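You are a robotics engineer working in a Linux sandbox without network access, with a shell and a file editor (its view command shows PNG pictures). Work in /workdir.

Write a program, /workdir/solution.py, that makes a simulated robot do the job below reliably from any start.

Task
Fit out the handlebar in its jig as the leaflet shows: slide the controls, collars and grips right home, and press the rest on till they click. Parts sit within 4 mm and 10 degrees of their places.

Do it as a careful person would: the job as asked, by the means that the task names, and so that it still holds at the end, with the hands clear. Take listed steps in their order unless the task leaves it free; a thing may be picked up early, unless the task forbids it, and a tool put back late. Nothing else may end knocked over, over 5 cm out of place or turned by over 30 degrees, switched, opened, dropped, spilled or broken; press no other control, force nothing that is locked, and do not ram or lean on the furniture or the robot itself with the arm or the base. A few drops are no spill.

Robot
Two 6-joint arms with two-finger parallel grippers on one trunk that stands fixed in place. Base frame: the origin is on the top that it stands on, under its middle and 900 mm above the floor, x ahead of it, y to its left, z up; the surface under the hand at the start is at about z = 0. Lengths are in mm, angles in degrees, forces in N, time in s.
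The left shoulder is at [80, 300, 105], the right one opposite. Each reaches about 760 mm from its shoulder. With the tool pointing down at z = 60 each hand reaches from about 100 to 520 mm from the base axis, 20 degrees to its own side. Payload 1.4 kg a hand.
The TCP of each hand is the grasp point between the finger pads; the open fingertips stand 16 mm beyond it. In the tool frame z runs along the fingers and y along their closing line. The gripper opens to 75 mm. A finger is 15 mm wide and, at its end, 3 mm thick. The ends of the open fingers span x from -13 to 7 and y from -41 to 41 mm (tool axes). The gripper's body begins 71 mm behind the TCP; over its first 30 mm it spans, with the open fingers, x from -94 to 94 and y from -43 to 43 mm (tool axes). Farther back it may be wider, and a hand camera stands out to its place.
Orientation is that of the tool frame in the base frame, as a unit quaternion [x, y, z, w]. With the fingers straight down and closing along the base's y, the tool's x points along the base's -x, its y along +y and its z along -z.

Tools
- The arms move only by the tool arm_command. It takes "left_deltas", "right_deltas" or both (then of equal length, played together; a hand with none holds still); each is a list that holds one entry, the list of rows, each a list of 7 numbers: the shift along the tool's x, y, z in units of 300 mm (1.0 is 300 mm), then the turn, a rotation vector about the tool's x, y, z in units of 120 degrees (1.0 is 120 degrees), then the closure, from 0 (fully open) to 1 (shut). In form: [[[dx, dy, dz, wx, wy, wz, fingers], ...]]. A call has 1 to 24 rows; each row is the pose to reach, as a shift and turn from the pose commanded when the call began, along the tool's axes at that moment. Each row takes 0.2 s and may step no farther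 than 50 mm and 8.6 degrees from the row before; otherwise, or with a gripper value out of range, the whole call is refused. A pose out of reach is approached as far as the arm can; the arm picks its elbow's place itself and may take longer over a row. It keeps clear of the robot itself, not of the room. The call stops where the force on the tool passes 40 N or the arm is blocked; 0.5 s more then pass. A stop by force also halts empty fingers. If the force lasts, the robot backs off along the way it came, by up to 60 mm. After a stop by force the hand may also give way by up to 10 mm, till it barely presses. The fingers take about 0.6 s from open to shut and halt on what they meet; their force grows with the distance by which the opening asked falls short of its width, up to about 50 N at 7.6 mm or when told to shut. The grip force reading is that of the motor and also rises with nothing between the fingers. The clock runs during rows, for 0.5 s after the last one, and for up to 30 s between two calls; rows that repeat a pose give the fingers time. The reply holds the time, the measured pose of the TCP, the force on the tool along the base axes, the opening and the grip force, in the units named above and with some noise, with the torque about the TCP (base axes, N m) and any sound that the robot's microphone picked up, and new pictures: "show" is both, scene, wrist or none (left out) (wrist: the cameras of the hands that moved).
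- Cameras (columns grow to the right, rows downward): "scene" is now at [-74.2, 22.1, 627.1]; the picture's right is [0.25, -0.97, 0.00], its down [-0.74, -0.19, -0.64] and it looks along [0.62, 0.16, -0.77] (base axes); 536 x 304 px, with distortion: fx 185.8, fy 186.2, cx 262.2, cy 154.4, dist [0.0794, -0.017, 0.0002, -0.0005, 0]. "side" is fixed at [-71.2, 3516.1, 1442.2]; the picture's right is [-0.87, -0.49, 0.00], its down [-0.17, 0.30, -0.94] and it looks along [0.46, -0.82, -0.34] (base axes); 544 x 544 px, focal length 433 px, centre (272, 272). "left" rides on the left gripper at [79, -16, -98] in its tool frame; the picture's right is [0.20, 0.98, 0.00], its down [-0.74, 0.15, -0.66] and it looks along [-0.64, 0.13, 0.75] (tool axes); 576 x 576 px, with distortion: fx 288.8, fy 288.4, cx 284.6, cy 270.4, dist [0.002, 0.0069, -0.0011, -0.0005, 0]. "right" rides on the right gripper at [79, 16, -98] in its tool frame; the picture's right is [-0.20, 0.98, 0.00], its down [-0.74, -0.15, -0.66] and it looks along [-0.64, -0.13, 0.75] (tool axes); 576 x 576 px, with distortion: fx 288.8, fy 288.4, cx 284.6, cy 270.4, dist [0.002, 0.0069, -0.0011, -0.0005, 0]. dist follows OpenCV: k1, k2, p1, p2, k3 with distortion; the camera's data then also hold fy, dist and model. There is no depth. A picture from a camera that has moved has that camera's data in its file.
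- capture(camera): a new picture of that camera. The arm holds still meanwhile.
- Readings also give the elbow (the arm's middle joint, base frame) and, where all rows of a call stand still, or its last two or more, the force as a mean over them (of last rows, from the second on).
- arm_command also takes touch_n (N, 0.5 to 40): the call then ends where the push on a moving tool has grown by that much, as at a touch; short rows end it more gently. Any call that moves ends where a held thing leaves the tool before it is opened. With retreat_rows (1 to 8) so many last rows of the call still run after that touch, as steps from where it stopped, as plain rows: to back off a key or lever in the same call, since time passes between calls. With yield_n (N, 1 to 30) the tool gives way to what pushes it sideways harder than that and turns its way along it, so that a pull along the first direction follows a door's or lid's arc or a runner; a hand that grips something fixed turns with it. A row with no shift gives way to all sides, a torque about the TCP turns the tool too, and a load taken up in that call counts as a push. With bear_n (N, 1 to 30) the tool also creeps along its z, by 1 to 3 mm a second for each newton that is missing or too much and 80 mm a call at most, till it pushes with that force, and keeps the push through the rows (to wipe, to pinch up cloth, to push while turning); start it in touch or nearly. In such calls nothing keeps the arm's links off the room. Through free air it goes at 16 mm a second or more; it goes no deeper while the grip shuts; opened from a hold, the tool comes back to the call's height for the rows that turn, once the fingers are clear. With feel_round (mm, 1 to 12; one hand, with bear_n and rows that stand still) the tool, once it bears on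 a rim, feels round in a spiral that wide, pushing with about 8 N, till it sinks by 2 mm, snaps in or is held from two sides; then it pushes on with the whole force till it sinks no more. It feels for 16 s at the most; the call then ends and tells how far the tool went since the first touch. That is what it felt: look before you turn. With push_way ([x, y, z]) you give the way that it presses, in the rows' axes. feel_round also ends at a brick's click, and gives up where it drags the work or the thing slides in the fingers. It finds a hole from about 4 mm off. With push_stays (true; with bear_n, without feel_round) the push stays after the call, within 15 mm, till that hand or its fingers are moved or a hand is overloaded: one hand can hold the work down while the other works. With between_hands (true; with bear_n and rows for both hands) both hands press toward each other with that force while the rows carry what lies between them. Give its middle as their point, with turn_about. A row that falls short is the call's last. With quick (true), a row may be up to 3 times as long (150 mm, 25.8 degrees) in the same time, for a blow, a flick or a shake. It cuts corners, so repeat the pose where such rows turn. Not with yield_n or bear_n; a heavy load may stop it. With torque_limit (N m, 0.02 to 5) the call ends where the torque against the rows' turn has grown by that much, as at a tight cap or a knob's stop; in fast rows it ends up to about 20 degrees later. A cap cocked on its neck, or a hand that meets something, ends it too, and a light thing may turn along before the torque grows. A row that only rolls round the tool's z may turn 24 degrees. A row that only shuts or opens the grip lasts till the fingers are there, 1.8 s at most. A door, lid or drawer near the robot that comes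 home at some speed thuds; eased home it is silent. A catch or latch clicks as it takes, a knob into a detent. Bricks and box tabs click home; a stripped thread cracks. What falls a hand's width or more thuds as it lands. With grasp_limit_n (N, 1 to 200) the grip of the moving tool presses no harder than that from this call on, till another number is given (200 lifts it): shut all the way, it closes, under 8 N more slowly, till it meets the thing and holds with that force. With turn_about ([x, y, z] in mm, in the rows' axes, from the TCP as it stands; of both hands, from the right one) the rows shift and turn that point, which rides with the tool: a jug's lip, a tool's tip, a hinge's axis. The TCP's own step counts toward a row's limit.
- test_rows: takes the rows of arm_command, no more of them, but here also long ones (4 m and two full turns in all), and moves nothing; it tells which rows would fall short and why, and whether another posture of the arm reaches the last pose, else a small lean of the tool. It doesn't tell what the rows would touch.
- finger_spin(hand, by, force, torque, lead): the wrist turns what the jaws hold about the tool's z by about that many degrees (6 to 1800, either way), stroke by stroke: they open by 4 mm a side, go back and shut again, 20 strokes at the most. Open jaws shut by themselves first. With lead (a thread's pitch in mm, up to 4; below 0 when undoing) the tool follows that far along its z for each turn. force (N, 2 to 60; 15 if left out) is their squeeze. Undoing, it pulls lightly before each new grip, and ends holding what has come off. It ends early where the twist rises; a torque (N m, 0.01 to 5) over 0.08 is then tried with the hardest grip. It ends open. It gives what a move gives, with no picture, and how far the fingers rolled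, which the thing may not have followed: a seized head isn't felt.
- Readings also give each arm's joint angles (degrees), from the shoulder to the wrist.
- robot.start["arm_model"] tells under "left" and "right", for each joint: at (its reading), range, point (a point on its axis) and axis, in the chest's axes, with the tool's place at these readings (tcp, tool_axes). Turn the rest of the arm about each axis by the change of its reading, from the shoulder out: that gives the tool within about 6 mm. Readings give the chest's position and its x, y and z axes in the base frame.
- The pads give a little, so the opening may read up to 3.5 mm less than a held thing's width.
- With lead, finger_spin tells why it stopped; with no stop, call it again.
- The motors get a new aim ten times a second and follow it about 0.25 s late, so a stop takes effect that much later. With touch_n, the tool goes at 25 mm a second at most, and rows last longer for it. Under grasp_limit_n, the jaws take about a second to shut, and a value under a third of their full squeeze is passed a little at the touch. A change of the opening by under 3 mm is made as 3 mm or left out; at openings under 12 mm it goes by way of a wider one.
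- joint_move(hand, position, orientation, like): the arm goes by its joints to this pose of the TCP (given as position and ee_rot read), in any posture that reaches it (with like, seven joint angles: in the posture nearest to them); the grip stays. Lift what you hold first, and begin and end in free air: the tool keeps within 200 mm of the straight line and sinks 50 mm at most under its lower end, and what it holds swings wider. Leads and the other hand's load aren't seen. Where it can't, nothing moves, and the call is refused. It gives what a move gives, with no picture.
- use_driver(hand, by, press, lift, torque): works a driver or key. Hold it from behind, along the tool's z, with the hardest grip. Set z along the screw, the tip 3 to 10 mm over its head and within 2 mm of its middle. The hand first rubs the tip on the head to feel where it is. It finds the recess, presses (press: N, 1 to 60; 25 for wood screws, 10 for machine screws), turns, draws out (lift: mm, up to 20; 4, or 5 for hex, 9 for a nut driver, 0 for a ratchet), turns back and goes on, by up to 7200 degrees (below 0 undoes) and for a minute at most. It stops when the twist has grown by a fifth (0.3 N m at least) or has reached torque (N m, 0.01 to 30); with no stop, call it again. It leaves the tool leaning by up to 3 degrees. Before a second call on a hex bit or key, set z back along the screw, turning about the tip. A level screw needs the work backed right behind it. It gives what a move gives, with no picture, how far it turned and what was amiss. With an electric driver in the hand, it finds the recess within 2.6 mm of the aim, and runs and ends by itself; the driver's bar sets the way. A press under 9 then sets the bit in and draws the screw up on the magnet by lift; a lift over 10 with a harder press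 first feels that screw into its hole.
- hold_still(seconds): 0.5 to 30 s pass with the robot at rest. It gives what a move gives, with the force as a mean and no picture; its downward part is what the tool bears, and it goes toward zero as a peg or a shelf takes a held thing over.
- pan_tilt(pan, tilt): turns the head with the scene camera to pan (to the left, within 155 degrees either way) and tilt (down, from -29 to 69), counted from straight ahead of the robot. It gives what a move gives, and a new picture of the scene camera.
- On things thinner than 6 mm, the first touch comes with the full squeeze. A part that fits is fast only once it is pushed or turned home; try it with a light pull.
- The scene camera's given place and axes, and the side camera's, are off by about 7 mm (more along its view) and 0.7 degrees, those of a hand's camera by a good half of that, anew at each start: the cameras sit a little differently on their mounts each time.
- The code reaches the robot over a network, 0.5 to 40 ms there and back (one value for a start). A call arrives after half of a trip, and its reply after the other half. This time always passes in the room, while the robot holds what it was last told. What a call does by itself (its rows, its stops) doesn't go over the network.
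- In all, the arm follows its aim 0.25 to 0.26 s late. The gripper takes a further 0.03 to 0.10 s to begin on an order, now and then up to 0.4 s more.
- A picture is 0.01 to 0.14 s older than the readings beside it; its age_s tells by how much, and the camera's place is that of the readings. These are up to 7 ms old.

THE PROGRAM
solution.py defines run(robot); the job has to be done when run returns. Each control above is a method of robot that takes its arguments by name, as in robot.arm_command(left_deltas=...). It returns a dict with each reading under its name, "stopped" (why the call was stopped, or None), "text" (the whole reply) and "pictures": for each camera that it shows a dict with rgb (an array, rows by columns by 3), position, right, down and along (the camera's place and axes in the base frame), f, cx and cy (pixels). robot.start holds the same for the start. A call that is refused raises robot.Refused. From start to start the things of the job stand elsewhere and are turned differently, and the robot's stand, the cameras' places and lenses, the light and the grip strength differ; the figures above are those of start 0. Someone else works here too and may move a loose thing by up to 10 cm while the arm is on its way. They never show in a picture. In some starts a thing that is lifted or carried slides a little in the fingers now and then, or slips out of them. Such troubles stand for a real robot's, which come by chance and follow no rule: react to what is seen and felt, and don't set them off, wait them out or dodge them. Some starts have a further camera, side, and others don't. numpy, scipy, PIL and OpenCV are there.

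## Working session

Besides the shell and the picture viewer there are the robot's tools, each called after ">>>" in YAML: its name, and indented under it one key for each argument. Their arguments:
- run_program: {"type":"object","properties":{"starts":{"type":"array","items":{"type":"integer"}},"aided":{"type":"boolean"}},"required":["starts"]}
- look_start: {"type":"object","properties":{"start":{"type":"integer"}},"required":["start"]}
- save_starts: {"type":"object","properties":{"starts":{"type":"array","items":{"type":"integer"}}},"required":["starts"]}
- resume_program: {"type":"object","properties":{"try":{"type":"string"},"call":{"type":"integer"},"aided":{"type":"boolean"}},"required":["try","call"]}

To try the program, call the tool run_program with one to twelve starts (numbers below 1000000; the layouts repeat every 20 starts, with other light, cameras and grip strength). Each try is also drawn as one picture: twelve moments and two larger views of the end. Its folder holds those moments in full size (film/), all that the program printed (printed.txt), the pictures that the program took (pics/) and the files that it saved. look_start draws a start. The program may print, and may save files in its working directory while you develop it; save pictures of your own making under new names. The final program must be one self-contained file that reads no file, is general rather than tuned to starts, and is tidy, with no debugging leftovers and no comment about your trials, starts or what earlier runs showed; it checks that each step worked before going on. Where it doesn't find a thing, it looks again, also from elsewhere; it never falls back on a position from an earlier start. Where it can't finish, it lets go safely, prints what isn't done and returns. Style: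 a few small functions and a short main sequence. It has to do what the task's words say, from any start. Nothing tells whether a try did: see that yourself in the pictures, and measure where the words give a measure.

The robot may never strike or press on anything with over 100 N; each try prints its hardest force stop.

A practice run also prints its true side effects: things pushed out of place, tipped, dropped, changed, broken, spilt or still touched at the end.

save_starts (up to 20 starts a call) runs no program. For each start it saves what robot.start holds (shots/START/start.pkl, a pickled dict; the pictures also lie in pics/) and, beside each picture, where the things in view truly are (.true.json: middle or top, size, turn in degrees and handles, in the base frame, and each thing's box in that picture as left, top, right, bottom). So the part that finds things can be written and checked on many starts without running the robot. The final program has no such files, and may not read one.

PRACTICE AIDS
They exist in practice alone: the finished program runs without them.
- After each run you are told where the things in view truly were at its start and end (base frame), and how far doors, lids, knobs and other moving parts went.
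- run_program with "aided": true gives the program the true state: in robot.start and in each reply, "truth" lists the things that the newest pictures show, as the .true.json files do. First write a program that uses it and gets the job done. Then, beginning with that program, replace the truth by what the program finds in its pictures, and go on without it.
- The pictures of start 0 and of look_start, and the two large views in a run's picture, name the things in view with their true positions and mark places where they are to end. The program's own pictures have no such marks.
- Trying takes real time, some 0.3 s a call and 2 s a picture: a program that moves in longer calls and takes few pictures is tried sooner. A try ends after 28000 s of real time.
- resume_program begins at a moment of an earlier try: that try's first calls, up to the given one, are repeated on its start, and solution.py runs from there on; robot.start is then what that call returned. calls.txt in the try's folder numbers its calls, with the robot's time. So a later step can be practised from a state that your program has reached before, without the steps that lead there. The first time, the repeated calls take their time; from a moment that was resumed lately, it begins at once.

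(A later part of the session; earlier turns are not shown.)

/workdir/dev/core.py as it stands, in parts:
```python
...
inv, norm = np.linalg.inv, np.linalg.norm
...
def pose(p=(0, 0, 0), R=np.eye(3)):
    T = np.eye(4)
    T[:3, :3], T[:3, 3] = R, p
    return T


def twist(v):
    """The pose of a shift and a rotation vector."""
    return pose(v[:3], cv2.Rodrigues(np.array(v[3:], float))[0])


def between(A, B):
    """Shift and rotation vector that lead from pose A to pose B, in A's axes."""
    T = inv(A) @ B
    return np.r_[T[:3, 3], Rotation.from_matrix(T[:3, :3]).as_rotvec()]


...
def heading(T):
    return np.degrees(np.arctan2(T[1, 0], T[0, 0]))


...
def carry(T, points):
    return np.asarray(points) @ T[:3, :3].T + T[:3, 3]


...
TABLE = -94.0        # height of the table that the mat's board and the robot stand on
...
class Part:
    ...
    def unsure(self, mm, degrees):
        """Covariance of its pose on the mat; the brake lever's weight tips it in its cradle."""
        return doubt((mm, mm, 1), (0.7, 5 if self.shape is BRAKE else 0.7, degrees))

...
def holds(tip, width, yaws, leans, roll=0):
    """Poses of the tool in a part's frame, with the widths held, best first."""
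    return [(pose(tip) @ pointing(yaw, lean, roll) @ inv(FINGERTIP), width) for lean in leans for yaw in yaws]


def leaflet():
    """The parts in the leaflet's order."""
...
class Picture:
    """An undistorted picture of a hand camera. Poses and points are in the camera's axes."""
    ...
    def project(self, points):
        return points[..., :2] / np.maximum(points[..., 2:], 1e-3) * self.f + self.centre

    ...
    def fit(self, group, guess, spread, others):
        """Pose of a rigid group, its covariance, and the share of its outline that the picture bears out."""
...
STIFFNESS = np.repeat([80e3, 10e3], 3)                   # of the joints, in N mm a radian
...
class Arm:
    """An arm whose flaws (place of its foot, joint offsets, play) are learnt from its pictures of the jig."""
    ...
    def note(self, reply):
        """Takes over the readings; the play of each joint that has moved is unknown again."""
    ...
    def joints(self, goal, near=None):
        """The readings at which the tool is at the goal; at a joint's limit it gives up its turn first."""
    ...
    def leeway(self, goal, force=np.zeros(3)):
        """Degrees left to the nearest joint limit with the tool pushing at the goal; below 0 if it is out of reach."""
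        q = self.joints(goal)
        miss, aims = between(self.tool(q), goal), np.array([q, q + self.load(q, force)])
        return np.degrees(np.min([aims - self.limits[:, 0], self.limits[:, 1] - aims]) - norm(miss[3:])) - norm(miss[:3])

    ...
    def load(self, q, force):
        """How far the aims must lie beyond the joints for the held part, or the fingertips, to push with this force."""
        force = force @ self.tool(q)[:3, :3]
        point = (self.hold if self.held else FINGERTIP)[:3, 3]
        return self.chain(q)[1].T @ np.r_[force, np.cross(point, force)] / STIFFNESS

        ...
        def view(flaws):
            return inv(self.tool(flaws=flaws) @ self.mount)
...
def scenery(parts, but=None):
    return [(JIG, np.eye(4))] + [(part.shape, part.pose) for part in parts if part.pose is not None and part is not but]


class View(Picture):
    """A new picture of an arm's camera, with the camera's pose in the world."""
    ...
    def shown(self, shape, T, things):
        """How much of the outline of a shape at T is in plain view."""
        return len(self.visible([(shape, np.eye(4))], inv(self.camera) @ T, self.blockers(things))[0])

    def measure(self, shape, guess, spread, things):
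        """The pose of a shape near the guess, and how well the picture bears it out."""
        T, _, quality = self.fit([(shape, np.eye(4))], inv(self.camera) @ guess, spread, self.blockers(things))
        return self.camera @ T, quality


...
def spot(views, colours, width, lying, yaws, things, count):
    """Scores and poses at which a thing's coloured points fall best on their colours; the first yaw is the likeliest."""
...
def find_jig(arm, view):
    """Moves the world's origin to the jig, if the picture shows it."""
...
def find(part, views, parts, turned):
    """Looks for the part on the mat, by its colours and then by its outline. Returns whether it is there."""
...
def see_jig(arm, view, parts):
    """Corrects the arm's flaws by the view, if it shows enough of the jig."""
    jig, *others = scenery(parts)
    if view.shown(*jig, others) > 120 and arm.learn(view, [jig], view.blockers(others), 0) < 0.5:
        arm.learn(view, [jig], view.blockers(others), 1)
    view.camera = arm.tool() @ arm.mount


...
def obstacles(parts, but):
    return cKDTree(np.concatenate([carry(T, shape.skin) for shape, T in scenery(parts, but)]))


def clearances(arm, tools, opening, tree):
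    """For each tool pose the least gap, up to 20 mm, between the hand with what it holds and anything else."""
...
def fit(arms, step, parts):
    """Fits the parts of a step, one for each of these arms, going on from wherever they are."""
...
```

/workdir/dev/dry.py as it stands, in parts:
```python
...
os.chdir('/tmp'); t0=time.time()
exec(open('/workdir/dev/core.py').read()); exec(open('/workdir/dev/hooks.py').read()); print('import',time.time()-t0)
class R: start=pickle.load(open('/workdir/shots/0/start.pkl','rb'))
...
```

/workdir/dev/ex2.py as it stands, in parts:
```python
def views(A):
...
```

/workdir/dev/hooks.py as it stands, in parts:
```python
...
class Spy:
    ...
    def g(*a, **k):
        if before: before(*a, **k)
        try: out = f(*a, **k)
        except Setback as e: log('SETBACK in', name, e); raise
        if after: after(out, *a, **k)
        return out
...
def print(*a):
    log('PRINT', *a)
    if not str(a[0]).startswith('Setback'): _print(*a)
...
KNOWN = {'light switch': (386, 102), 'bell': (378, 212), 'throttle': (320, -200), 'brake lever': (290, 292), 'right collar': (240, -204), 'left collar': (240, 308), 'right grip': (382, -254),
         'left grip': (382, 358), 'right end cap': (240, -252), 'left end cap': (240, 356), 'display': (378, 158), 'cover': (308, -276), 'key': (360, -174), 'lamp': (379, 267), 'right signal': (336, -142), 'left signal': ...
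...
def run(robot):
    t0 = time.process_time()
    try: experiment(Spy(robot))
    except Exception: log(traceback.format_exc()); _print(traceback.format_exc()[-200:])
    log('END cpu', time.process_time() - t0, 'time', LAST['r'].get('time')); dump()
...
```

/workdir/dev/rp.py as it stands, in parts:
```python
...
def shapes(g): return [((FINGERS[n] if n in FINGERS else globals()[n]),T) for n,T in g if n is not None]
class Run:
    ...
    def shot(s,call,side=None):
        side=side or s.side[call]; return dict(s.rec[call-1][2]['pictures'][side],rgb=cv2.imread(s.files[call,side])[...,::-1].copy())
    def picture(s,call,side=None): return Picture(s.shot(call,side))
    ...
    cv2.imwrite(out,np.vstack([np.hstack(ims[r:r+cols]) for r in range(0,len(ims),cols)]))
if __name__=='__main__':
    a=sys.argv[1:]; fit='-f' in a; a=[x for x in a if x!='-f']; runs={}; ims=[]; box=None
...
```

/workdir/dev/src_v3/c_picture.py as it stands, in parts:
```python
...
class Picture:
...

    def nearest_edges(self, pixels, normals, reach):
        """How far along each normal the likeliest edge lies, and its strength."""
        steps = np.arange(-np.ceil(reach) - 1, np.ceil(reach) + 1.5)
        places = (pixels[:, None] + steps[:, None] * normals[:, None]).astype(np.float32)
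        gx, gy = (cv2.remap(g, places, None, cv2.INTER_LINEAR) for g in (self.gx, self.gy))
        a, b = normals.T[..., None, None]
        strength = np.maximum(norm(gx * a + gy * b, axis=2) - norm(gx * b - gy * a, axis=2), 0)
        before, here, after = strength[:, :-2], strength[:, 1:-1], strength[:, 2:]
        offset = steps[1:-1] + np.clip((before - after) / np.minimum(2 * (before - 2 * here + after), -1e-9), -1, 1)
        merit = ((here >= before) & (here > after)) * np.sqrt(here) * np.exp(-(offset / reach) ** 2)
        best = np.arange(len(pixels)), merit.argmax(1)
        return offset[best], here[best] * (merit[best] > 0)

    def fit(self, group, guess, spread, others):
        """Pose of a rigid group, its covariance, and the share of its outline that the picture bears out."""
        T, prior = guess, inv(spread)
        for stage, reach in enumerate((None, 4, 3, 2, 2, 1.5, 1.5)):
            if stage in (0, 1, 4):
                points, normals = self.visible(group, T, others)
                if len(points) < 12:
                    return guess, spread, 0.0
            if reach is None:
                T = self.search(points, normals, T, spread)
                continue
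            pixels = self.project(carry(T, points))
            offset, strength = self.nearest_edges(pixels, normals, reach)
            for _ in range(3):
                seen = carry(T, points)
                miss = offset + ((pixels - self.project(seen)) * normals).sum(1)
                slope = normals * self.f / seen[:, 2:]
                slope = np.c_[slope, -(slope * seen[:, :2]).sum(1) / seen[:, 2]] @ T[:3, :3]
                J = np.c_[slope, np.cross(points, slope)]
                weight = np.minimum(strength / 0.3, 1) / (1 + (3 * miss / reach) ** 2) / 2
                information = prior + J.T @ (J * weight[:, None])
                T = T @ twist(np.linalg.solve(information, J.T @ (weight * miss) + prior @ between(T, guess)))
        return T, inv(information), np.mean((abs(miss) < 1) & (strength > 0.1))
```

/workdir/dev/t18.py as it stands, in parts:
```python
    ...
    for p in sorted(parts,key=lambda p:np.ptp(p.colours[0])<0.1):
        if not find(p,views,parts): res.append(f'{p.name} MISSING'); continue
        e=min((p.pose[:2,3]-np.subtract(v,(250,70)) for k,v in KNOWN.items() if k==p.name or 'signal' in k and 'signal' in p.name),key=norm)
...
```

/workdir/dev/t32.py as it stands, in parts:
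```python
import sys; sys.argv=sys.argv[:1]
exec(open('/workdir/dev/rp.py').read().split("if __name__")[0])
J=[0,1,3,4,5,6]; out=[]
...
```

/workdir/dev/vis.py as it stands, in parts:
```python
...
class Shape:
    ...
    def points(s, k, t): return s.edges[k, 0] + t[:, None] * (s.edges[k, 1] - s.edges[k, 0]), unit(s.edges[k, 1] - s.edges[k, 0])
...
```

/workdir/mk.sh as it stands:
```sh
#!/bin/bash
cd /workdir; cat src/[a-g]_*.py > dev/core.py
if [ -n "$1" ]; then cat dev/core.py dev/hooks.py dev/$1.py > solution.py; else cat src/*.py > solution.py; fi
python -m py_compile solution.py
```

```bash
cd /workdir; for s in 38 41 43; do grep -E "found|MISS" runs/015_start$s/log.txt | sed 's/\[[0-9]*\] found //' | tr '\n' ';'; echo; done; python - <<'E'
import pickle
d=pickle.load(open('runs/015_start38/rec.pkl','rb'))
print([(i+1,list(r['pictures'])) for i,(n,k,r) in enumerate(d['rec']) if r.get('pictures')])
for s in (38,41,43):
    d=pickle.load(open(f'runs/015_start{s}/rec.pkl','rb'))
    print(s,[(f['call'],f['group'][0][0],round(f['out'][2],2)) for f in d['fits']])
E
python dev/rp.py dev/o.png 0.7 4 -f 015_start38:3 :5 :7 :9 015_start41:3 :5 :7 :9 015_start43:3 :5 :7 :9
```

```text
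light switch [-0.9  0.2] -2;bell [1.5 1. ] 1;throttle [-0.5  0.6] 0;right collar [-0.1  0.3] 2;left collar [-1.3 -0.4] -1;right grip [0. 1.] 0;left grip [ 1.  -0.5] 0;right end cap [-1.   0.7] -2;left end cap [-0.5 -0. ] 2;display [-2.  -0.3] 0;cover [ 0.9 -0.4] 1;key [-0.   0.5] 15;right signal [0.3 0.1] -15;left signal [0.2 0.5] 0;brake lever [-1.3 -1.1] 0;lamp [-1.6  0. ] -1;
light switch [-0.7  0.2] -3;bell [0.2 0.3] 1;throttle [-0.6  0.7] -2;right collar [-0.1  0.4] 2;left collar [-0.5 -0.2] -1;right grip [0.4 0.8] 0;left grip [ 0.4 -0. ] 0;right end cap [-0.6  1.2] -2;left end cap [-0.8 -0.2] -1;display [-1.3 -0.3] -1;cover [-0.3  0.5] 1;key [0.1 0.6] 0;right signal [0.3 0.6] 0;left signal [0.3 0.3] 45;brake lever [ 1.2 -0.1] 1;lamp [-1.9 -0. ] 0;
light switch [-1.7  0.3] -4;bell [-1.7 -0.1] 0;throttle [-1.4  1.2] -1;right collar [-0.3  0.4] 1;left collar [-1.2 -1.1] -3;right grip [-0.5  1.5] 0;left grip [0.7 0.7] 0;right end cap [0.4 0.3] 6;left end cap [-0.9 -1.2] 1;display [-2.9  0.6] 2;cover [0.  0.8] 0;key [0.3 0.5] -60;right signal [-0.3  0.7] 15;left signal [-0.   0.3] 14;brake lever [-0.1 -0.8] 0;lamp [-2.8  0. ] 0;
[(3, ['right']), (5, ['right']), (7, ['right']), (9, ['right']), (13, ['left']), (15, ['left']), (17, ['left']), (19, ['left'])]
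38 [(0, 1, np.float64(0.86)), (0, 1, np.float64(0.83)), (3, 'JIG', np.float64(0.8)), (3, 'JIG', np.float64(0.79)), (3, 'JIG', np.float64(0.4)), (3, 'JIG', np.float64(0.66)), (3, 'JIG', np.float64(0.8)), (5, 'JIG', np.float64(0.8)), (7, 'JIG', np.float64(0.78)), (9, 'JIG', np.float64(0.92)), (13, 'JIG', np.float64(0.78)), (13, 'JIG', np.float64(0.76)), (13, 'JIG', np.float64(0.77)), (13, 'JIG', np.float64(0.3)), (13, 'JIG', np.float64(0.77)), (15, 'JIG', np.float64(0.8)), (17, 'JIG', np.float64(0.74)), (19, 'JIG', np.float64(0.9))]
41 [(0, 1, np.float64(0.84)), (0, 1, np.float64(0.9)), (3, 'JIG', np.float64(0.68)), (3, 'JIG', np.float64(0.66)), (3, 'JIG', np.float64(0.53)), (3, 'JIG', np.float64(0.25)), (3, 'JIG', np.float64(0.69)), (5, 'JIG', np.float64(0.78)), (7, 'JIG', np.float64(0.74)), (9, 'JIG', np.float64(0.86)), (13, 'JIG', np.float64(0.79)), (13, 'JIG', np.float64(0.79)), (13, 'JIG', np.float64(0.43)), (13, 'JIG', np.float64(0.8)), (13, 'JIG', np.float64(0.79)), (15, 'JIG', np.float64(0.82)), (17, 'JIG', np.float64(0.76)), (19, 'JIG', np.float64(0.91))]
43 [(0, 1, np.float64(0.81)), (0, 1, np.float64(0.84)), (3, 'JIG', np.float64(0.78)), (3, 'JIG', np.float64(0.4)), (3, 'JIG', np.float64(0.78)), (3, 'JIG', np.float64(0.64)), (3, 'JIG', np.float64(0.79)), (5, 'JIG', np.float64(0.83)), (7, 'JIG', np.float64(0.77)), (9, 'JIG', np.float64(0.87)), (13, 'JIG', np.float64(0.74)), (13, 'JIG', np.float64(0.74)), (13, 'JIG', np.float64(0.48)), (13, 'JIG', np.float64(0.74)), (13, 'JIG', np.float64(0.74)), (15, 'JIG', np.float64(0.78)), (17, 'JIG', np.float64(0.73)), (19, 'JIG', np.float64(0.93))]
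```

View /workdir/dev/o.png

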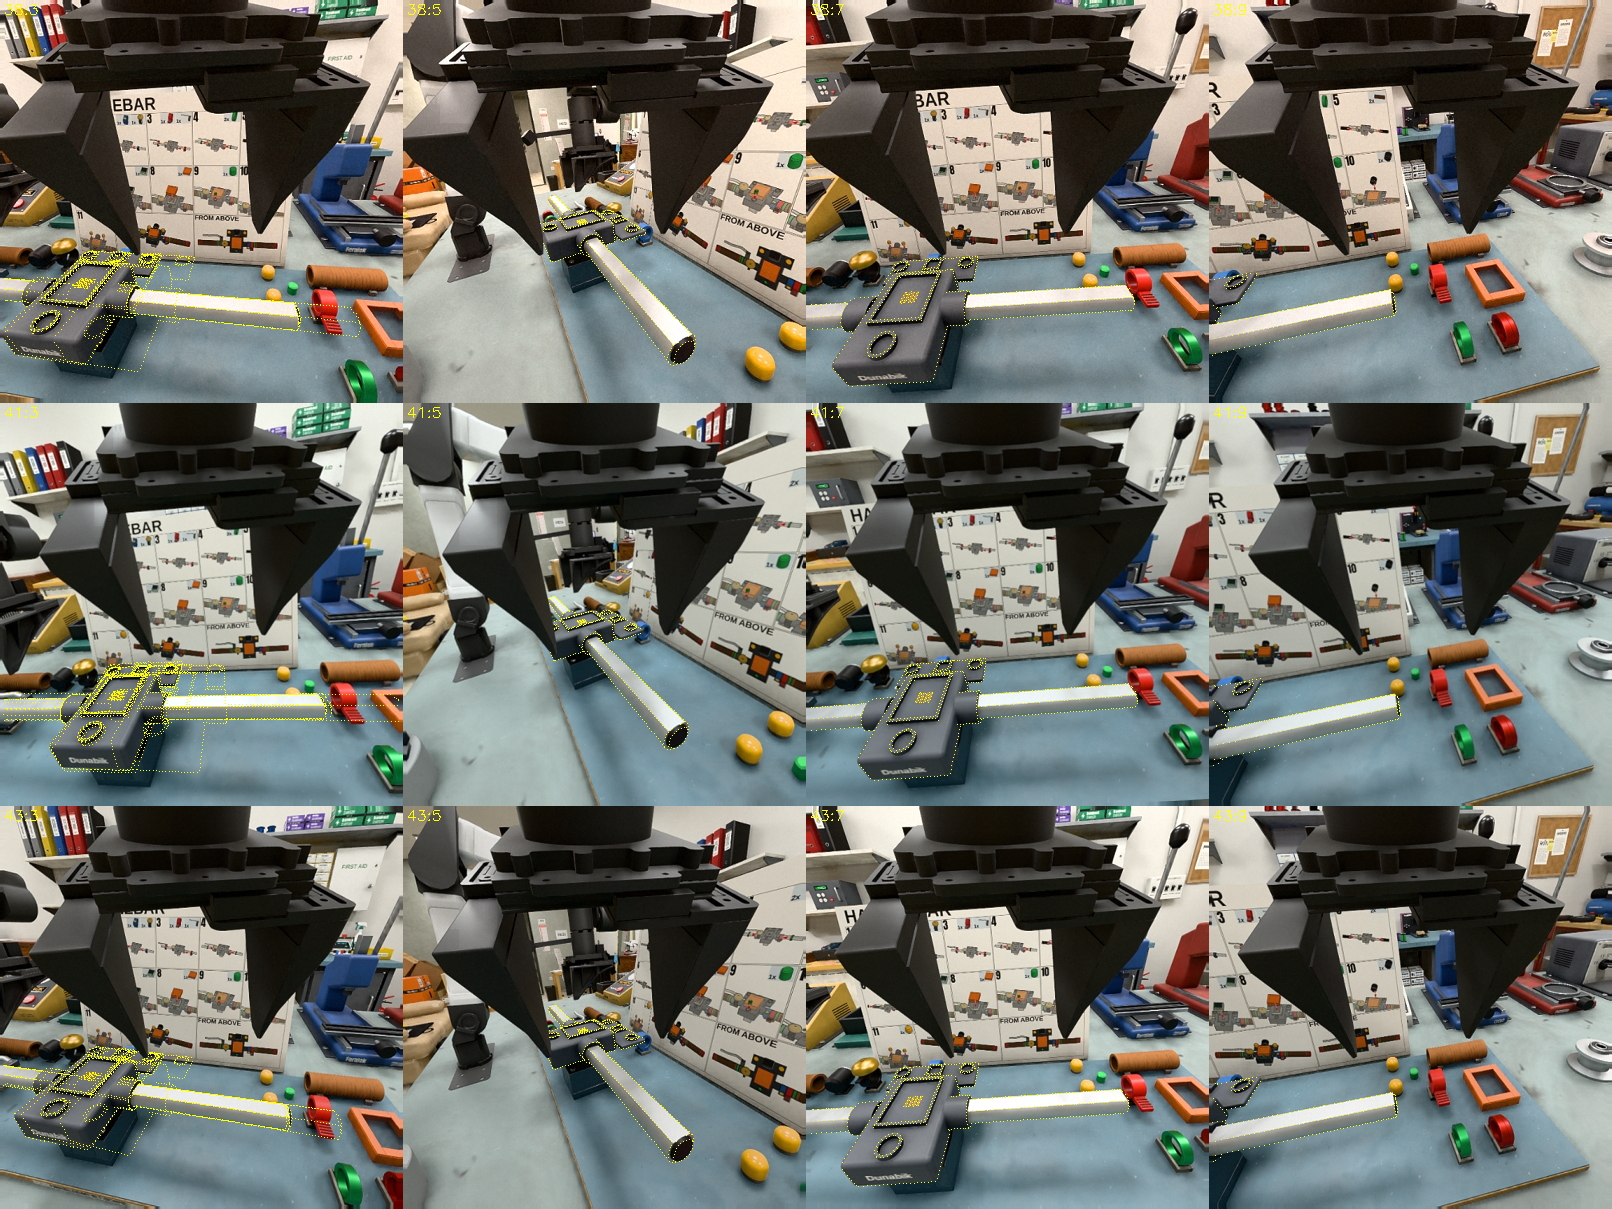

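```bash
cd /workdir; for s in 38 41 43; do grep -E "found|MISS" runs/014_start$s/log.txt | sed 's/ found//' | tr '\n' ';'; echo; done; python - <<'E'
import pickle,numpy as np
np.set_printoptions(precision=1,suppress=True,linewidth=200)
for s in (38,41,43):
  for r in ('014','015'):
    d=pickle.load(open(f'runs/{r}_start{s}/rec.pkl','rb'))
    print(r,s,[(f['call'],int(100*f['out'][2])) for f in d['fits'] if f['call']<21], np.array(d['rec'][8][2]['right_position']))
E
diff dev/src_v2/e_looking.py src/e_looking.py | head -50; ls -la src dev/src_v2 runs/014_start38
```

```text
[20] light switch [-0.7 -0.4] 0;[20] bell [-0.2 -0.1] 1;[20] throttle [-1.2  1.1] 0;[20] right collar [0.1 0.3] 1;[20] left collar [-1.   1.8] -8;[20] right grip [-0.1  1.3] 0;[20] left grip [ 0.6 -1.3] 0;[20] right end cap [ 24.8 -22.6] 96;[20] left end cap [-0.1 -0.7] -2;[20] display [-1.4 -0.4] 0;[20] cover [0.4 0. ] 0;[20] key [0.3 0.6] 15;[20] right signal [0.6 0.1] 75;[20] left signal [1.2 0.5] 0;[20] brake lever [-2.5 -0.8] 0;[20] lamp [-1.9  0. ] 1;
[20] light switch [-0.9  1.1] -4;[20] bell [-0.7  0.1] 1;[20] throttle [-0.9  1.4] 0;[20] right collar [-0.2  0.6] 0;[20] left collar [-1.1 -0.1] 0;[20] right grip [-1.   1.9] 1;[20] left grip [-0.1  0.1] 0;[20] right end cap [3.7 4.2] -76;[20] left end cap [-1.2 -0.3] 0;[20] display [-1.8 -0.2] 0;[20] cover [0.2 0.5] 0;[20] key [-0.2  0.8] -30;[20] right signal [0.2 0.5] 15;[20] left signal [0.  0.9] 0;[20] brake lever [-4.9 -0.7] -1;[20] lamp [-2.1 -0. ] 0;
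[20] light switch [-2.3  1.4] -6;[20] bell [-1.6  0. ] 4;[20] throttle [-1.8  6.6] -5;[20] right collar [0.2 2.9] 1;[20] left collar [-1.2 -0.8] 0;[20] right grip [-6.6  8.2] 1;[20] left grip [ 0.1 -0.7] 1;[20] right end cap [14.5 -9.3] -65;[20] left end cap [-0.9 -0.8] 0;[20] display [-2.3 -0.2] 0;[20] cover [-1.2  3.2] 1;[20] key [-2.1  6.1] 15;[20] right signal [-3.4 -1.3] -15;[20] left signal [-4.1  3.2] -90;[20] brake lever [ 0.4 -0.3] 0;[20] lamp [-1.3 -0.3] -1;
014 38 [(0, 85), (0, 82), (3, 77), (3, 42), (3, 64), (3, 77), (3, 79), (5, 81), (7, 79), (9, 90), (13, 77), (13, 76), (13, 77), (13, 34), (13, 77), (15, 81), (17, 76), (19, 89)] [ 225.7 -148.9  193.1]
015 38 [(0, 85), (0, 82), (3, 80), (3, 79), (3, 40), (3, 65), (3, 80), (5, 80), (7, 77), (9, 91), (13, 77), (13, 76), (13, 77), (13, 29), (13, 76), (15, 80), (17, 74), (19, 89)] [ 225.7 -149.   192.6]
014 41 [(0, 84), (0, 90), (3, 69), (3, 54), (3, 69), (3, 35), (3, 68), (5, 78), (7, 76), (9, 87), (13, 78), (13, 34), (13, 79), (13, 80), (13, 79), (15, 80), (17, 76), (19, 93)] [ 231.5 -163.9  189.6]
015 41 [(0, 84), (0, 90), (3, 68), (3, 66), (3, 53), (3, 25), (3, 69), (5, 78), (7, 74), (9, 86), (13, 79), (13, 79), (13, 43), (13, 79), (13, 78), (15, 81), (17, 76), (19, 91)] [ 231.2 -163.5  189.3]
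014 43 [(0, 81), (0, 83), (3, 77), (3, 37), (3, 65), (3, 61), (3, 65), (5, 64), (7, 68), (9, 80), (13, 74), (13, 74), (13, 45), (13, 74), (13, 73), (15, 74), (17, 72), (19, 94)] [ 218.  -142.2  194.4]
015 43 [(0, 81), (0, 83), (3, 78), (3, 40), (3, 77), (3, 63), (3, 78), (5, 82), (7, 77), (9, 87), (13, 73), (13, 74), (13, 47), (13, 74), (13, 73), (15, 78), (17, 73), (19, 93)] [ 226.5 -147.5  194.3]
103c103
<         arm.held = None
---
>         arm.held, part.pose = None, part.pose if part.engaged() else None
106,107c106,108
<     near, far = (view.measure(shape, guess, spread, scenery(parts, part)) for spread in (doubt(1.2, 1.5), doubt(5, 8)))
<     T, quality = far if far[1] > near[1] + 0.1 else near
---
>     near, far = (view.measure(shape, guess, spread, scenery(parts, part))
>                  for spread in (doubt(1.2, 0.4 if part.round else 1.5), doubt(5, 8)))
>     T, quality = far if far[1] > near[1] + 0.2 else near
dev/src_v2:
total 64
drwxr-xr-x 2 agent agent  4096 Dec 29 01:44 .
drwxr-xr-x 6 agent agent  4096 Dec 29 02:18 ..
-rw-r--r-- 1 agent agent  7615 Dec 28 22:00 a_geometry.py
-rw-r--r-- 1 agent agent  7927 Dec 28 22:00 b_things.py
-rw-r--r-- 1 agent agent  6586 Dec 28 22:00 c_picture.py
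-rw-r--r-- 1 agent agent 10408 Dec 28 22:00 d_arm.py
-rw-r--r-- 1 agent agent  6371 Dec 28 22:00 e_looking.py
-rw-r--r-- 1 agent agent  9270 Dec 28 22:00 f_job.py

runs/014_start38:
total 4456
drwxr-xr-x  2 agent agent    4096 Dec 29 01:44 .
drwxr-xr-x 70 agent agent    4096 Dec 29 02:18 ..
-rw-r--r--  1 agent agent    7656 Jan  1  1970 calls.txt
-rw-r--r--  1 agent agent 1622009 Jan  1  1970 film.png
-rw-r--r--  1 agent agent   21605 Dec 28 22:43 log.txt
-rw-r--r--  1 agent agent      94 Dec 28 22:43 printed.txt
-rw-r--r--  1 agent agent 2832423 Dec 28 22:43 rec.pkl
-rw-r--r--  1 agent agent   61213 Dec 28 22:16 solution.py

src:
total 76
drwxr-xr-x 2 agent agent  4096 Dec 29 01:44 .
drwxr-xr-x 9 agent agent  4096 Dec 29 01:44 ..
-rw-r--r-- 1 agent agent  7648 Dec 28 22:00 a_geometry.py
-rw-r--r-- 1 agent agent  8632 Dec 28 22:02 b_things.py
-rw-r--r-- 1 agent agent  6586 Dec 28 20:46 c_picture.py
-rw-r--r-- 1 agent agent 10990 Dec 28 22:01 d_arm.py
-rw-r--r-- 1 agent agent  6461 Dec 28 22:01 e_looking.py
-rw-r--r-- 1 agent agent 12297 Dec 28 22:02 f_job.py
-rw-r--r-- 1 agent agent  3168 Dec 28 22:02 g_main.py
```

```bash
cd /workdir; cat > dev/t33.py <<'E'
# offline replay of a recorded survey with other seeds:  t33.py seeds run... [-v] [only=name]
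import sys,time,pickle; args=sys.argv[1:]; sys.argv=['x']; exec(open('/workdir/dev/rp.py').read().split("if __name__")[0]); np.set_printoptions(precision=1)
exec('KNOWN'+open('/workdir/dev/hooks.py').read().split('\nKNOWN')[1].split('\nmain')[0])
def replay(name,seed):
    global play,RANDOM
    RANDOM=np.random.default_rng(seed); R=Run(name); n=int(name.split('start')[1])
    class robot: start=STARTS[n]
    arms={s:Arm(robot,s) for s in ('right','left')}; views=[]; qs=[]
    for c in sorted(R.side)[:8]:
        side=R.side[c]; arm=arms[side]
        def play(*a,**k):
            arm.note(R.rec[c-1][2]); return dict(pictures={side:R.shot(c)})
        v=View(arm)
        if not arm.located: find_jig(arm,v)
        if arm.located: see_jig(arm,v,[]); views.append(v); qs.append(QS[-1])
    return views,qs
QS=[]; _learn=Arm.learn
def learn(*a): q=_learn(*a); QS.append(int(100*q)); return q
Arm.learn=learn
class S(dict):
    def __missing__(s,n): return pickle.load(open(f'/workdir/shots/{n}/start.pkl','rb'))
STARTS=S()
def err(p): return min((p.pose[:2,3]-np.subtract(v,(250,70)) for k,v in KNOWN.items() if k==p.name or 'signal' in k and 'signal' in p.name),key=norm)
if __name__=='__main__' and args:
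  for name in args[1:]:
    for seed in range(*eval(args[0])):
        t0=time.time(); views,qs=replay(name,seed); parts=leaflet(); res=[]; t1=time.time()
        for p in sorted(parts,key=lambda p:np.ptp(p.colours[0])<0.1):
            if not find(p,views,parts,0): res.append(f'{p.name} MISSING'); continue
            e=norm(err(p)); dy=(heading(p.pose)-heading(p.home)+180)%360-180
            if e>3.5 or abs(dy)>7 and not p.round: res.append(f'{p.name} {e:.0f}/{dy:.0f}')
        print(name,seed,qs,*res,'t %.0f %.0f'%(t1-t0,time.time()-t1),flush=True)
E
echo ok
```

```text
ok
```

>>> save_starts:
  starts: [38,41,43]

```text
shots/38: start.pkl, pics/000_scene.true.json, pics/000_right.true.json, pics/000_left.true.json, pics/000_side.true.json
shots/41: start.pkl, pics/000_scene.true.json, pics/000_right.true.json, pics/000_left.true.json, pics/000_side.true.json
shots/43: start.pkl, pics/000_scene.true.json, pics/000_right.true.json, pics/000_left.true.json, pics/000_side.true.json
```

```bash
cd /workdir; export OMP_NUM_THREADS=1 OPENBLAS_NUM_THREADS=1; (python dev/t33.py "(5,)" 015_start38 015_start41 > /tmp/a.txt 2>&1 &  python dev/t33.py "(10,)" 015_start43 > /tmp/b.txt 2>&1; wait); cat /tmp/a.txt /tmp/b.txt
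```

```text
015_start38 0 [79, 80, 77, 92, 76, 81, 74, 88] brake lever 4/-1 t 2 26
015_start38 1 [82, 80, 77, 90, 78, 80, 74, 88] t 2 29
015_start38 2 [65, 63, 72, 87, 76, 80, 74, 89] key 4/60 left signal 4/1 t 2 29
015_start38 3 [64, 70, 63, 86, 77, 80, 74, 89] light switch 4/3 throttle 4/2 right grip 4/-1 key 4/-75 left signal 4/-15 t 2 29
015_start38 4 [66, 60, 65, 84, 77, 79, 74, 88] bell 4/-2 throttle 6/-0 right grip 11/0 cover 4/1 key 7/60 right signal 4/-15 left signal 6/-45 t 2 28
015_start41 0 [68, 79, 76, 85, 79, 81, 76, 91] right end cap 2/-9 t 2 27
015_start41 1 [68, 80, 74, 88, 79, 82, 76, 89] right end cap 2/-9 t 2 26
015_start41 2 [67, 78, 77, 88, 71, 81, 76, 90] right end cap 4/-8 t 2 27
015_start41 3 [64, 78, 75, 88, 79, 81, 76, 91] light switch 4/1 t 2 28
015_start41 4 [69, 78, 76, 87, 70, 81, 77, 90] right end cap 1/-9 brake lever 5/-1 t 2 29
015_start43 0 [78, 83, 79, 87, 73, 75, 73, 93] right end cap 1/-9 lamp 4/-1 t 2 32
015_start43 1 [65, 73, 75, 85, 66, 75, 72, 93] throttle 4/0 left collar 0/7 left grip 4/3 right end cap 4/-7 key 5/15 right signal 5/0 t 2 34
015_start43 2 [79, 82, 78, 86, 73, 75, 73, 91] t 2 31
015_start43 3 [78, 82, 79, 87, 74, 76, 72, 90] light switch 7/4 t 2 28
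015_start43 4 [78, 81, 78, 87, 68, 76, 72, 91] t 2 30
015_start43 5 [65, 73, 77, 84, 74, 75, 73, 92] light switch 1/8 right grip 5/1 left grip 4/-0 cover 4/1 key 4/15 left signal 4/0 brake lever MISSING t 2 33
015_start43 6 [78, 82, 78, 87, 73, 75, 73, 92] right end cap 2/-8 t 2 31
015_start43 7 [77, 83, 79, 87, 75, 78, 72, 93] t 2 33
015_start43 8 [65, 74, 77, 87, 74, 78, 73, 92] bell MISSING throttle 5/1 right grip 6/0 left grip 6/0 cover 5/1 key 5/15 left signal 4/0 t 2 34
015_start43 9 [77, 83, 78, 87, 75, 76, 73, 93] light switch 2/-7 t 2 31
```

```bash
cd /workdir; export OMP_NUM_THREADS=1 OPENBLAS_NUM_THREADS=1; cat > dev/t34.py <<'E'
# benchmark of Picture.fit on recorded jig fits with other seeds
import sys,time,pickle; args=sys.argv[1:]; sys.argv=['x']; exec(open('/workdir/dev/rp.py').read().split("if __name__")[0])
exec(open(args[0]).read())
tot=bad=0; t0=time.time()
for name in args[1:]:
    R=Run(name); out=[]
    last={f['call']:f for f in R.fits if f['group'][0][0]=='JIG'}
    for c,f in last.items():
        if c not in (3,5,13,15): continue
        P=R.picture(c); qs=[]
        for seed in range(10):
            RANDOM=np.random.default_rng(seed)
            qs.append(P.fit(shapes(f['group']),f['guess'],f['spread'],shapes(f['others']))[2])
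        qs=np.array(qs); ref=max(qs.max(),f['out'][2]); n=(qs<ref-0.05).sum(); bad+=n; tot+=len(qs); out.append('%d:%d/%d'%(100*ref,n,100*qs.min()))
    print(name,*out)
print('bad',bad,'of',tot,'s/fit %.2f'%((time.time()-t0)/tot))
E
echo > /tmp/v0.py
cat > /tmp/v1.py <<'E'
STAGES=((4, 30), (4, 4), (2, 2), (2, 1), (1, 0.7), (1, 0.4)); NS=1000; EL=60
def search(self, points, normals, T, spread):
    keep = slice(None, None, 1 + len(points) // 200)
    points, (a, b) = points[keep], normals[keep].T
    root, best, seen = np.linalg.cholesky(spread), np.zeros((1, 6)), carry(T, points)
    pixels = self.project(seen)
    flow = np.array([self.project(carry(T @ twist(0.1 * step), points)) - pixels for step in root.T]) * 10
    across = flow[..., 0] * a + flow[..., 1] * b
    moves = np.array([carry(T @ twist(0.1 * step), points) - seen for step in root.T]).reshape(6, -1).astype(np.float32) * 10
    for blur, jitter in STAGES:
        steps = np.linalg.cholesky(inv(np.eye(6) * (0.8 if jitter > 10 else 4) + across @ across.T / len(points) / jitter ** 2))
        tries = np.r_[best, best[RANDOM.integers(len(best), size=NS)] + RANDOM.normal(0, 1, (NS, 6)) @ steps.T].astype(np.float32)
        pixels = self.project(seen.astype(np.float32) + (tries @ moves).reshape(len(tries), -1, 3))
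        grain = cv2.remap(self.grain[blur], pixels.astype(np.float32), None, cv2.INTER_LINEAR)
        score = (grain[..., 0] * (a * a - b * b) + grain[..., 1] * 2 * a * b).mean(1) - 0.003 * (tries ** 2).sum(1)
        best = tries[np.argsort(-score)[:EL]]
    return T @ twist(root @ best[0])
Picture.search=search
E
(python dev/t34.py /tmp/v0.py 015_start38 015_start41 015_start43 > /tmp/a.txt 2>&1 &  python dev/t34.py /tmp/v1.py 015_start38 015_start41 015_start43 > /tmp/b.txt 2>&1; wait); cat /tmp/a.txt /tmp/b.txt
```

```text
015_start38 80:5/64 81:0/80 77:0/76 81:0/80
015_start41 69:3/62 79:0/78 79:0/79 82:0/81
015_start43 78:6/62 83:0/82 75:0/73 78:0/74
bad 14 of 120 s/fit 0.05
015_start38 82:0/79 81:0/80 77:0/76 81:0/80
015_start41 69:0/66 80:0/78 79:0/79 82:0/80
015_start43 79:0/77 83:0/81 74:0/73 78:0/75
bad 0 of 120 s/fit 0.05
```

```bash
cd /workdir; export OMP_NUM_THREADS=1 OPENBLAS_NUM_THREADS=1; python - <<'E'
s=open('src/c_picture.py').read()
a=s.index('    def search('); b=s.index('    def nearest_edges')
s=s[:a]+'''    def slopes(self, points, normals, T):
        """How many pixels each point moves along its normal as T shifts and turns."""
        seen = carry(T, points)
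        slope = normals * self.f / seen[:, 2:]
        slope = np.c_[slope, -(slope * seen[:, :2]).sum(1) / seen[:, 2]] @ T[:3, :3]
        return np.c_[slope, np.cross(points, slope)]

    def search(self, points, normals, T, spread):
        """The pose within the spread round T at which most points fall on edges of their own direction."""
        keep, root = slice(None, None, 1 + len(points) // 200), np.linalg.cholesky(spread)
        points, (a, b), J = points[keep], normals[keep].T, self.slopes(points, normals, T)[keep] @ root
        moves = np.concatenate([np.tile(np.eye(3)[:, None], (1, len(points), 1)), np.cross(np.eye(3)[:, None], points)])
        moves, best = root.T @ (moves @ T[:3, :3].T).reshape(6, -1), np.zeros((1, 6))
        for blur, jitter, share in ((4, 30, 1.1), (4, 4, 0.5), (2, 2, 0.5), (2, 1, 0.5), (1, 0.7, 0.5), (1, 0.4, 0.5)):
            steps = np.linalg.cholesky(inv(np.eye(6) / share ** 2 + J.T @ J / len(J) / jitter ** 2))
            tries = np.r_[best, best[RANDOM.integers(len(best), size=1000)] + RANDOM.normal(size=(1000, 6)) @ steps.T]
            pixels = self.project(np.float32(carry(T, points) + (tries @ moves).reshape(len(tries), -1, 3)))
            grain = cv2.remap(self.grain[blur], np.float32(pixels), None, cv2.INTER_LINEAR)
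            score = (grain[..., 0] * (a * a - b * b) + grain[..., 1] * 2 * a * b).mean(1) - 0.003 * (tries ** 2).sum(1)
            best = tries[np.argsort(-score)[:60]]
        return T @ twist(root @ best[0])

'''+s[b:]
s=s.replace('''                seen = carry(T, points)
                miss = offset + ((pixels - self.project(seen)) * normals).sum(1)
                slope = normals * self.f / seen[:, 2:]
                slope = np.c_[slope, -(slope * seen[:, :2]).sum(1) / seen[:, 2]] @ T[:3, :3]
                J = np.c_[slope, np.cross(points, slope)]
''','''                miss = offset + ((pixels - self.project(carry(T, points))) * normals).sum(1)
                J = self.slopes(points, normals, T)
''')
open('src/c_picture.py','w').write(s)
E
./mk.sh full; (python dev/t33.py "(5,)" 015_start38 015_start41 > /tmp/a.txt 2>&1 &  python dev/t33.py "(10,)" 015_start43 > /tmp/b.txt 2>&1; wait); cat /tmp/a.txt /tmp/b.txt
```

```text
015_start38 0 [81, 80, 77, 91, 76, 79, 75, 88] t 2 29
015_start38 1 [81, 80, 77, 90, 77, 80, 73, 89] t 2 29
015_start38 2 [81, 81, 77, 91, 77, 80, 74, 88] t 2 28
015_start38 3 [80, 80, 77, 92, 77, 80, 74, 89] t 2 29
015_start38 4 [81, 80, 77, 90, 76, 80, 74, 88] t 2 28
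015_start41 0 [68, 78, 75, 88, 79, 81, 76, 90] right end cap 2/-7 t 2 33
015_start41 1 [68, 79, 76, 87, 78, 81, 76, 91] t 2 28
015_start41 2 [68, 79, 77, 86, 79, 81, 76, 91] t 2 33
015_start41 3 [67, 79, 73, 88, 79, 81, 76, 90] t 2 29
015_start41 4 [68, 79, 75, 87, 78, 81, 76, 90] t 2 31
015_start43 0 [77, 82, 78, 87, 73, 75, 73, 92] lamp 4/-1 t 2 33
015_start43 1 [79, 82, 79, 87, 73, 78, 73, 92] t 2 36
015_start43 2 [78, 83, 79, 87, 74, 77, 73, 90] t 2 29
015_start43 3 [78, 82, 78, 87, 74, 77, 72, 92] t 2 36
015_start43 4 [78, 82, 79, 87, 73, 76, 73, 92] t 2 31
015_start43 5 [78, 82, 78, 86, 75, 76, 72, 93] t 2 32
015_start43 6 [79, 82, 79, 87, 74, 77, 73, 92] light switch 4/2 brake lever 4/-0 t 2 33
015_start43 7 [77, 83, 79, 88, 73, 75, 73, 92] left end cap 1/8 t 2 35
015_start43 8 [78, 82, 78, 86, 74, 75, 73, 92] t 2 34
015_start43 9 [78, 82, 79, 87, 74, 76, 72, 91] t 2 32
```

```bash
cd /workdir; export OMP_NUM_THREADS=1 OPENBLAS_NUM_THREADS=1; cat > dev/t35.py <<'E'
# margins of the finder: best right candidate against best wrong one
import sys; A=sys.argv[1:]; sys.argv=['x']; exec(open('/workdir/dev/t33.py').read())
for name in A:
    views,qs=replay(name,0); parts=leaflet(); out=[]
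    for part in sorted(parts,key=lambda p:np.ptp(p.colours[0])<0.1):
        things=scenery(parts,part); yaws = heading(part.home) + np.array(sorted(range(-90, 91, 15), key=abs))
        colours = [(skin[RANDOM.choice(len(skin), 24)], colour) for skin, colour in zip(part.shape.skins, part.colours)]
        width = 2 * max(int(np.ptp(part.shape.skins[0], axis=0).min()), 8) + 5; C=[]
        for score, guess in spot(views, colours, width, part.lying, yaws, things, 12):
            nearest = sorted(views, key=lambda view: -view.shown(part.shape, guess, things))[:3]
            fits = [view.measure(part.shape, guess, part.unsure(5, 10), things) for view in nearest]
            w = np.array([q ** 4 + 1e-6 for _, q in fits]); q = np.average([q for _, q in fits], weights=w)
            part.pose=guess @ twist(np.average([between(guess, T) for T, _ in fits], 0, w)); dy=(heading(part.pose)-heading(part.home)+180)%360-180
            ok=norm(err(part))<8 and (abs(dy)<15 or part.round)
            C.append((score*q*q*(0.3 if part.on_bar and guess[1, 3] * part.way[1] > 60 else 1),ok,score,q,norm(err(part)),dy,part.pose,[int(100*q) for _,q in fits]))
        C.sort(key=lambda c:-c[0]); g=[c for c in C if c[1]]; b=[c for c in C if not c[1]]
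        part.pose=g[0][6] if g else None
        f=lambda c:'m%.2f s%.2f q%.2f %s e%.0f/%.0f'%(c[0],c[2],c[3],c[7],c[4],c[5])
        print(name[-2:],'%-13s'%part.name,f(g[0]) if g else '-','|',f(b[0]) if b else '-')
E
(python dev/t35.py 015_start38 > /tmp/a.txt 2>&1 &  python dev/t35.py 015_start41 > /tmp/b.txt 2>&1; wait); cat /tmp/a.txt /tmp/b.txt
```

```text
38 light switch  m0.17 s0.41 q0.65 [69, 63, 58] e1/1 | m0.11 s0.37 q0.54 [28, 58, 34] e12/51
38 bell          m0.19 s0.47 q0.64 [56, 62, 69] e1/4 | m0.09 s0.41 q0.47 [43, 45, 50] e1/-26
38 throttle      m0.25 s0.49 q0.71 [75, 67, 66] e2/-0 | m0.06 s0.35 q0.40 [40, 41, 37] e4/84
38 right collar  m0.19 s0.35 q0.73 [71, 76, 70] e0/1 | m0.07 s0.37 q0.77 [79, 80, 60] e512/-1
38 left collar   m0.18 s0.35 q0.71 [67, 76, 41] e2/1 | m0.04 s0.27 q0.40 [32, 42, 0] e11/51
38 right grip    m0.30 s0.40 q0.86 [88, 86, 80] e1/0 | m0.05 s0.34 q0.73 [29, 74, 25] e615/1
38 left grip     m0.31 s0.44 q0.84 [86, 87, 65] e1/0 | m0.06 s0.35 q0.43 [37, 46, 24] e22/-3
38 right end cap m0.15 s0.38 q0.63 [62, 0, 0] e1/-4 | m0.06 s0.37 q0.71 [69, 73, 68] e606/1
38 left end cap  m0.17 s0.40 q0.65 [69, 64, 44] e0/-2 | m0.06 s0.28 q0.45 [30, 34, 50] e18/46
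38 display       m0.31 s0.57 q0.74 [70, 70, 78] e2/-0 | m0.07 s0.30 q0.46 [45, 42, 49] e10/-29
38 cover         m0.42 s0.49 q0.93 [93, 91, 92] e0/0 | m0.22 s0.36 q0.77 [68, 75, 82] e6/-90
38 key           m0.18 s0.26 q0.83 [84, 82, 80] e0/-75 | m0.03 s0.16 q0.41 [26, 28, 45] e29/-15
38 right signal  m0.43 s0.53 q0.90 [80, 95, 0] e0/1 | m0.00 s0.16 q0.00 [0, 0, 0] e167/0
38 left signal   m0.31 s0.38 q0.90 [95, 83, 89] e0/15 | m0.00 s0.15 q0.00 [0, 0, 0] e422/15
38 brake lever   - | m0.06 s0.37 q0.39 [28, 40, 40] e133/20
38 lamp          m0.18 s0.29 q0.79 [64, 87, 60] e1/1 | m0.05 s0.24 q0.45 [14, 47, 40] e93/-23
41 light switch  m0.15 s0.42 q0.61 [61, 64, 50] e1/-0 | m0.06 s0.35 q0.41 [35, 40, 44] e3/-39
41 bell          m0.20 s0.47 q0.66 [52, 59, 72] e1/2 | m0.10 s0.47 q0.47 [44, 51, 43] e1/62
41 throttle      m0.17 s0.40 q0.66 [63, 65, 68] e1/-1 | m0.04 s0.34 q0.35 [33, 38, 32] e10/-90
41 right collar  m0.24 s0.40 q0.78 [78, 83, 63] e1/-0 | m0.05 s0.34 q0.72 [66, 75, 0] e512/-1
41 left collar   m0.20 s0.33 q0.78 [75, 79, 0] e0/-1 | m0.04 s0.25 q0.37 [35, 38, 0] e3/29
41 right grip    m0.36 s0.47 q0.87 [93, 82, 80] e1/-0 | m0.10 s0.42 q0.87 [89, 86, 30] e612/0
41 left grip     m0.31 s0.42 q0.85 [85, 87, 43] e0/1 | m0.06 s0.40 q0.39 [39, 38, 40] e9/14
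41 right end cap m0.13 s0.37 q0.60 [63, 50, 0] e0/3 | m0.12 s0.34 q0.59 [58, 58, 0] e3/-20
41 left end cap  m0.21 s0.47 q0.67 [71, 56, 0] e0/-1 | m0.04 s0.28 q0.39 [30, 41, 0] e15/-90
41 display       m0.31 s0.60 q0.72 [73, 74, 66] e2/-0 | m0.06 s0.35 q0.42 [41, 36, 44] e10/-26
41 cover         m0.39 s0.47 q0.92 [93, 91, 90] e0/0 | m0.19 s0.41 q0.68 [69, 71, 43] e6/-88
41 key           m0.20 s0.32 q0.79 [79, 76, 80] e1/-30 | m0.03 s0.11 q0.52 [52, 20, 0] e372/-45
41 right signal  m0.28 s0.40 q0.84 [83, 85, 0] e0/45 | -
41 left signal   m0.36 s0.49 q0.86 [73, 89, 88] e1/0 | m0.00 s0.11 q0.00 [0, 0, 0] e505/60
41 brake lever   m0.17 s0.35 q0.71 [74, 69, 65] e1/0 | m0.02 s0.40 q0.39 [33, 38, 41] e427/8
41 lamp          m0.17 s0.27 q0.81 [86, 70, 78] e2/-1 | m0.06 s0.30 q0.47 [50, 27, 37] e23/4
```

```bash
cd /workdir; export OMP_NUM_THREADS=1 OPENBLAS_NUM_THREADS=1; cat > dev/t36.py <<'E'
import pickle; exec(open('/workdir/dev/core.py').read()); np.set_printoptions(precision=1,suppress=True,linewidth=200)
class R: start=pickle.load(open('/workdir/shots/0/start.pkl','rb'))
parts=leaflet()
for p in parts[:8]: p.pose=p.home
for side,cap,at in (('left',parts[9],(-10,286)),('right',parts[8],(-10,-322))):
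    arm=Arm(R,side); arm.base=pose((-250,-70,TABLE)); tree=obstacles(parts,cap)
    for yaw,lean in [(-90,l) for l in (30,38,45,55,65)]+[(90,l) for l in (20,0,-15,-25,-35,-45)]:
        hold=holds((0,1,-3.5),31,[yaw],[lean])[0][0]; T=cap.home@hold; q=arm.joints(T); arm.held=cap; arm.hold=inv(hold)
        tau=arm.load(q,cap.way)*STIFFNESS; F=5000/abs(tau[3:]).max(); lw=arm.leeway(T,cap.way*min(F,36)); arm.held=None
        P=pose((*at,0),cap.home[:3,:3])@cap.lying@hold
        print(side,yaw,lean,'tau',tau,'Fmax %.0f'%F,'leeway %.0f'%lw,'q',np.degrees(q).round(),'pick %.0f %.0f'%(arm.leeway(P),clearances(arm,[P],47,tree)[0]))
E
python dev/t36.py; python dev/t32.py
```

```text
left -90 30 tau [ 190.2    1.9   46.1   43.5 -173.1   -0.1] Fmax 29 leeway 2 q [ -10.  -16.  123.   79.   60. -102.] pick -5 11
left -90 38 tau [ 190.2    3.2   78.7   70.1 -156.2   -0.1] Fmax 32 leeway -7 q [ -17.  -12.  123.   82.   54. -111.] pick -10 10
left -90 45 tau [ 190.4    4.1   99.5   83.9 -140.3    0.8] Fmax 36 leeway -16 q [ -21.   -9.  122.   85.   50. -117.] pick -15 10
left -90 55 tau [ 191.     5.2  115.5   92.  -125.9    4. ] Fmax 40 leeway -28 q [ -25.   -6.  122.   87.   47. -117.] pick -22 -9
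left -90 65 tau [ 192.2    6.7  131.9   99.6 -109.7    7.3] Fmax 46 leeway -37 q [ -28.   -4.  124.   87.   43. -117.] pick -29 -38
left 90 20 tau [ 190.2   -2.2  -53.7  -52.1 -178.8    0.1] Fmax 28 leeway 9 q [ 12. -16. 121.  79. 110. 102.] pick 32 0
left 90 0 tau [ 190.2    1.5   35.    33.7 -177.2    0.1] Fmax 28 leeway 9 q [ -8. -18. 124.  74.  90.  82.] pick 31 12
left 90 -15 tau [ 190.2    3.8   94.    82.3 -150.1    0.1] Fmax 33 leeway -2 q [-21. -13. 124.  74.  76.  69.] pick 27 11
left 90 -25 tau [ 190.2    5.   125.2   98.9 -124.     0.1] Fmax 40 leeway -8 q [-27.  -8. 125.  75.  68.  60.] pick 24 10
left 90 -35 tau [190.2   5.9 148.5 102.3 -94.6   0.1] Fmax 49 leeway -10 q [-33.  -1. 125.  77.  61.  52.] pick 19 9
left 90 -45 tau [190.2   6.5 162.9  93.9 -64.7   0.1] Fmax 53 leeway -11 q [-37.   7. 124.  80.  55.  44.] pick 14 1
right -90 30 tau [ 190.2   -5.3 -129.1 -121.1 -148.4   -0. ] Fmax 34 leeway 31 q [ 29. -16. 124.  57.  64. -57.] pick 26 11
right -90 38 tau [ 190.2   -4.3 -103.   -94.3 -147.1   -0. ] Fmax 34 leeway 25 q [ 23. -19. 128.  54.  56. -61.] pick 16 10
right -90 45 tau [ 190.2   -3.4  -79.6  -70.2 -142.7   -0. ] Fmax 35 leeway 17 q [ 18. -20. 131.  52.  48. -65.] pick 6 10
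right -90 55 tau [ 190.2   -2.   -47.   -38.1 -131.    -0. ] Fmax 38 leeway 7 q [ 10. -21. 135.  50.  36. -72.] pick -4 -2
right -90 65 tau [ 190.2   -0.7  -17.4  -12.4 -112.6   -0. ] Fmax 44 leeway 0 q [  4. -18. 139.  51.  25. -81.] pick -12 -29
right 90 20 tau [ 189.8   -6.9 -168.  -156.4 -146.     8.4] Fmax 32 leeway -15 q [ 38.   0. 108.  82.  99. 117.] pick 6 0
right 90 0 tau [ 190.    -5.3 -133.  -123.6 -154.6    2.1] Fmax 32 leeway -2 q [ 29. -10. 119.  72.  88. 117.] pick 27 12
right 90 -15 tau [ 190.2   -3.7  -89.7  -79.8 -150.9    0. ] Fmax 33 leeway 7 q [ 20. -17. 127.  64.  76. 111.] pick 31 11
right 90 -25 tau [ 190.2   -2.3  -55.9  -46.2 -138.9    0. ] Fmax 36 leeway 14 q [ 12. -18. 132.  60.  66. 104.] pick 31 10
right 90 -35 tau [ 190.2   -1.   -24.7  -18.2 -119.5    0. ] Fmax 42 leeway 21 q [  5. -17. 137.  56.  55.  97.] pick 30 9
right 90 -45 tau [190.2   0.1   2.1   1.3 -93.9   0. ] Fmax 53 leeway 24 q [ -0. -13. 140.  53.  45.  89.] pick 28 1
DISPLAY 50/0.90 50/0.87! 50/0.90 50/0.90 50/0.90 51/0.91 51/0.89 52/0.87! 52/0.89 52/0.89 52/0.90 53/0.89 53/0.90 53/0.87 53/0.87 53/0.89 54/0.89! 54/0.86 54/0.90 54/0.90 54/0.88 54/0.89 55/0.90 55/0.86
SWITCH 51/0.60 52/0.61 53/0.59 54/0.59 54/0.61 54/0.60 54/0.58 55/0.58 55/0.59 55/0.56 55/0.59 55/0.57 55/0.59 55/0.55 56/0.60 56/0.59 56/0.56 56/0.56 56/0.55 56/0.57 56/0.58 56/0.58 56/0.56 56/0.56
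BELL 56/0.95 56/0.94 56/0.94 56/0.94 57/0.93 57/0.94 58/0.94 58/0.93 58/0.92 58/0.93 58/0.94 58/0.94 59/0.91 60/0.91
LAMP 40/0.96 48/0.97 49/0.97 49/0.95 50/0.97 50/0.97 50/0.97 51/0.95 52/0.98 52/0.95 52/0.97 52/0.97 52/0.96 53/0.95 54/0.95 55/0.98 55/0.95 55/0.95 55/0.97 55/0.96 56/0.97 56/0.97 56/0.97 57/0.96
```

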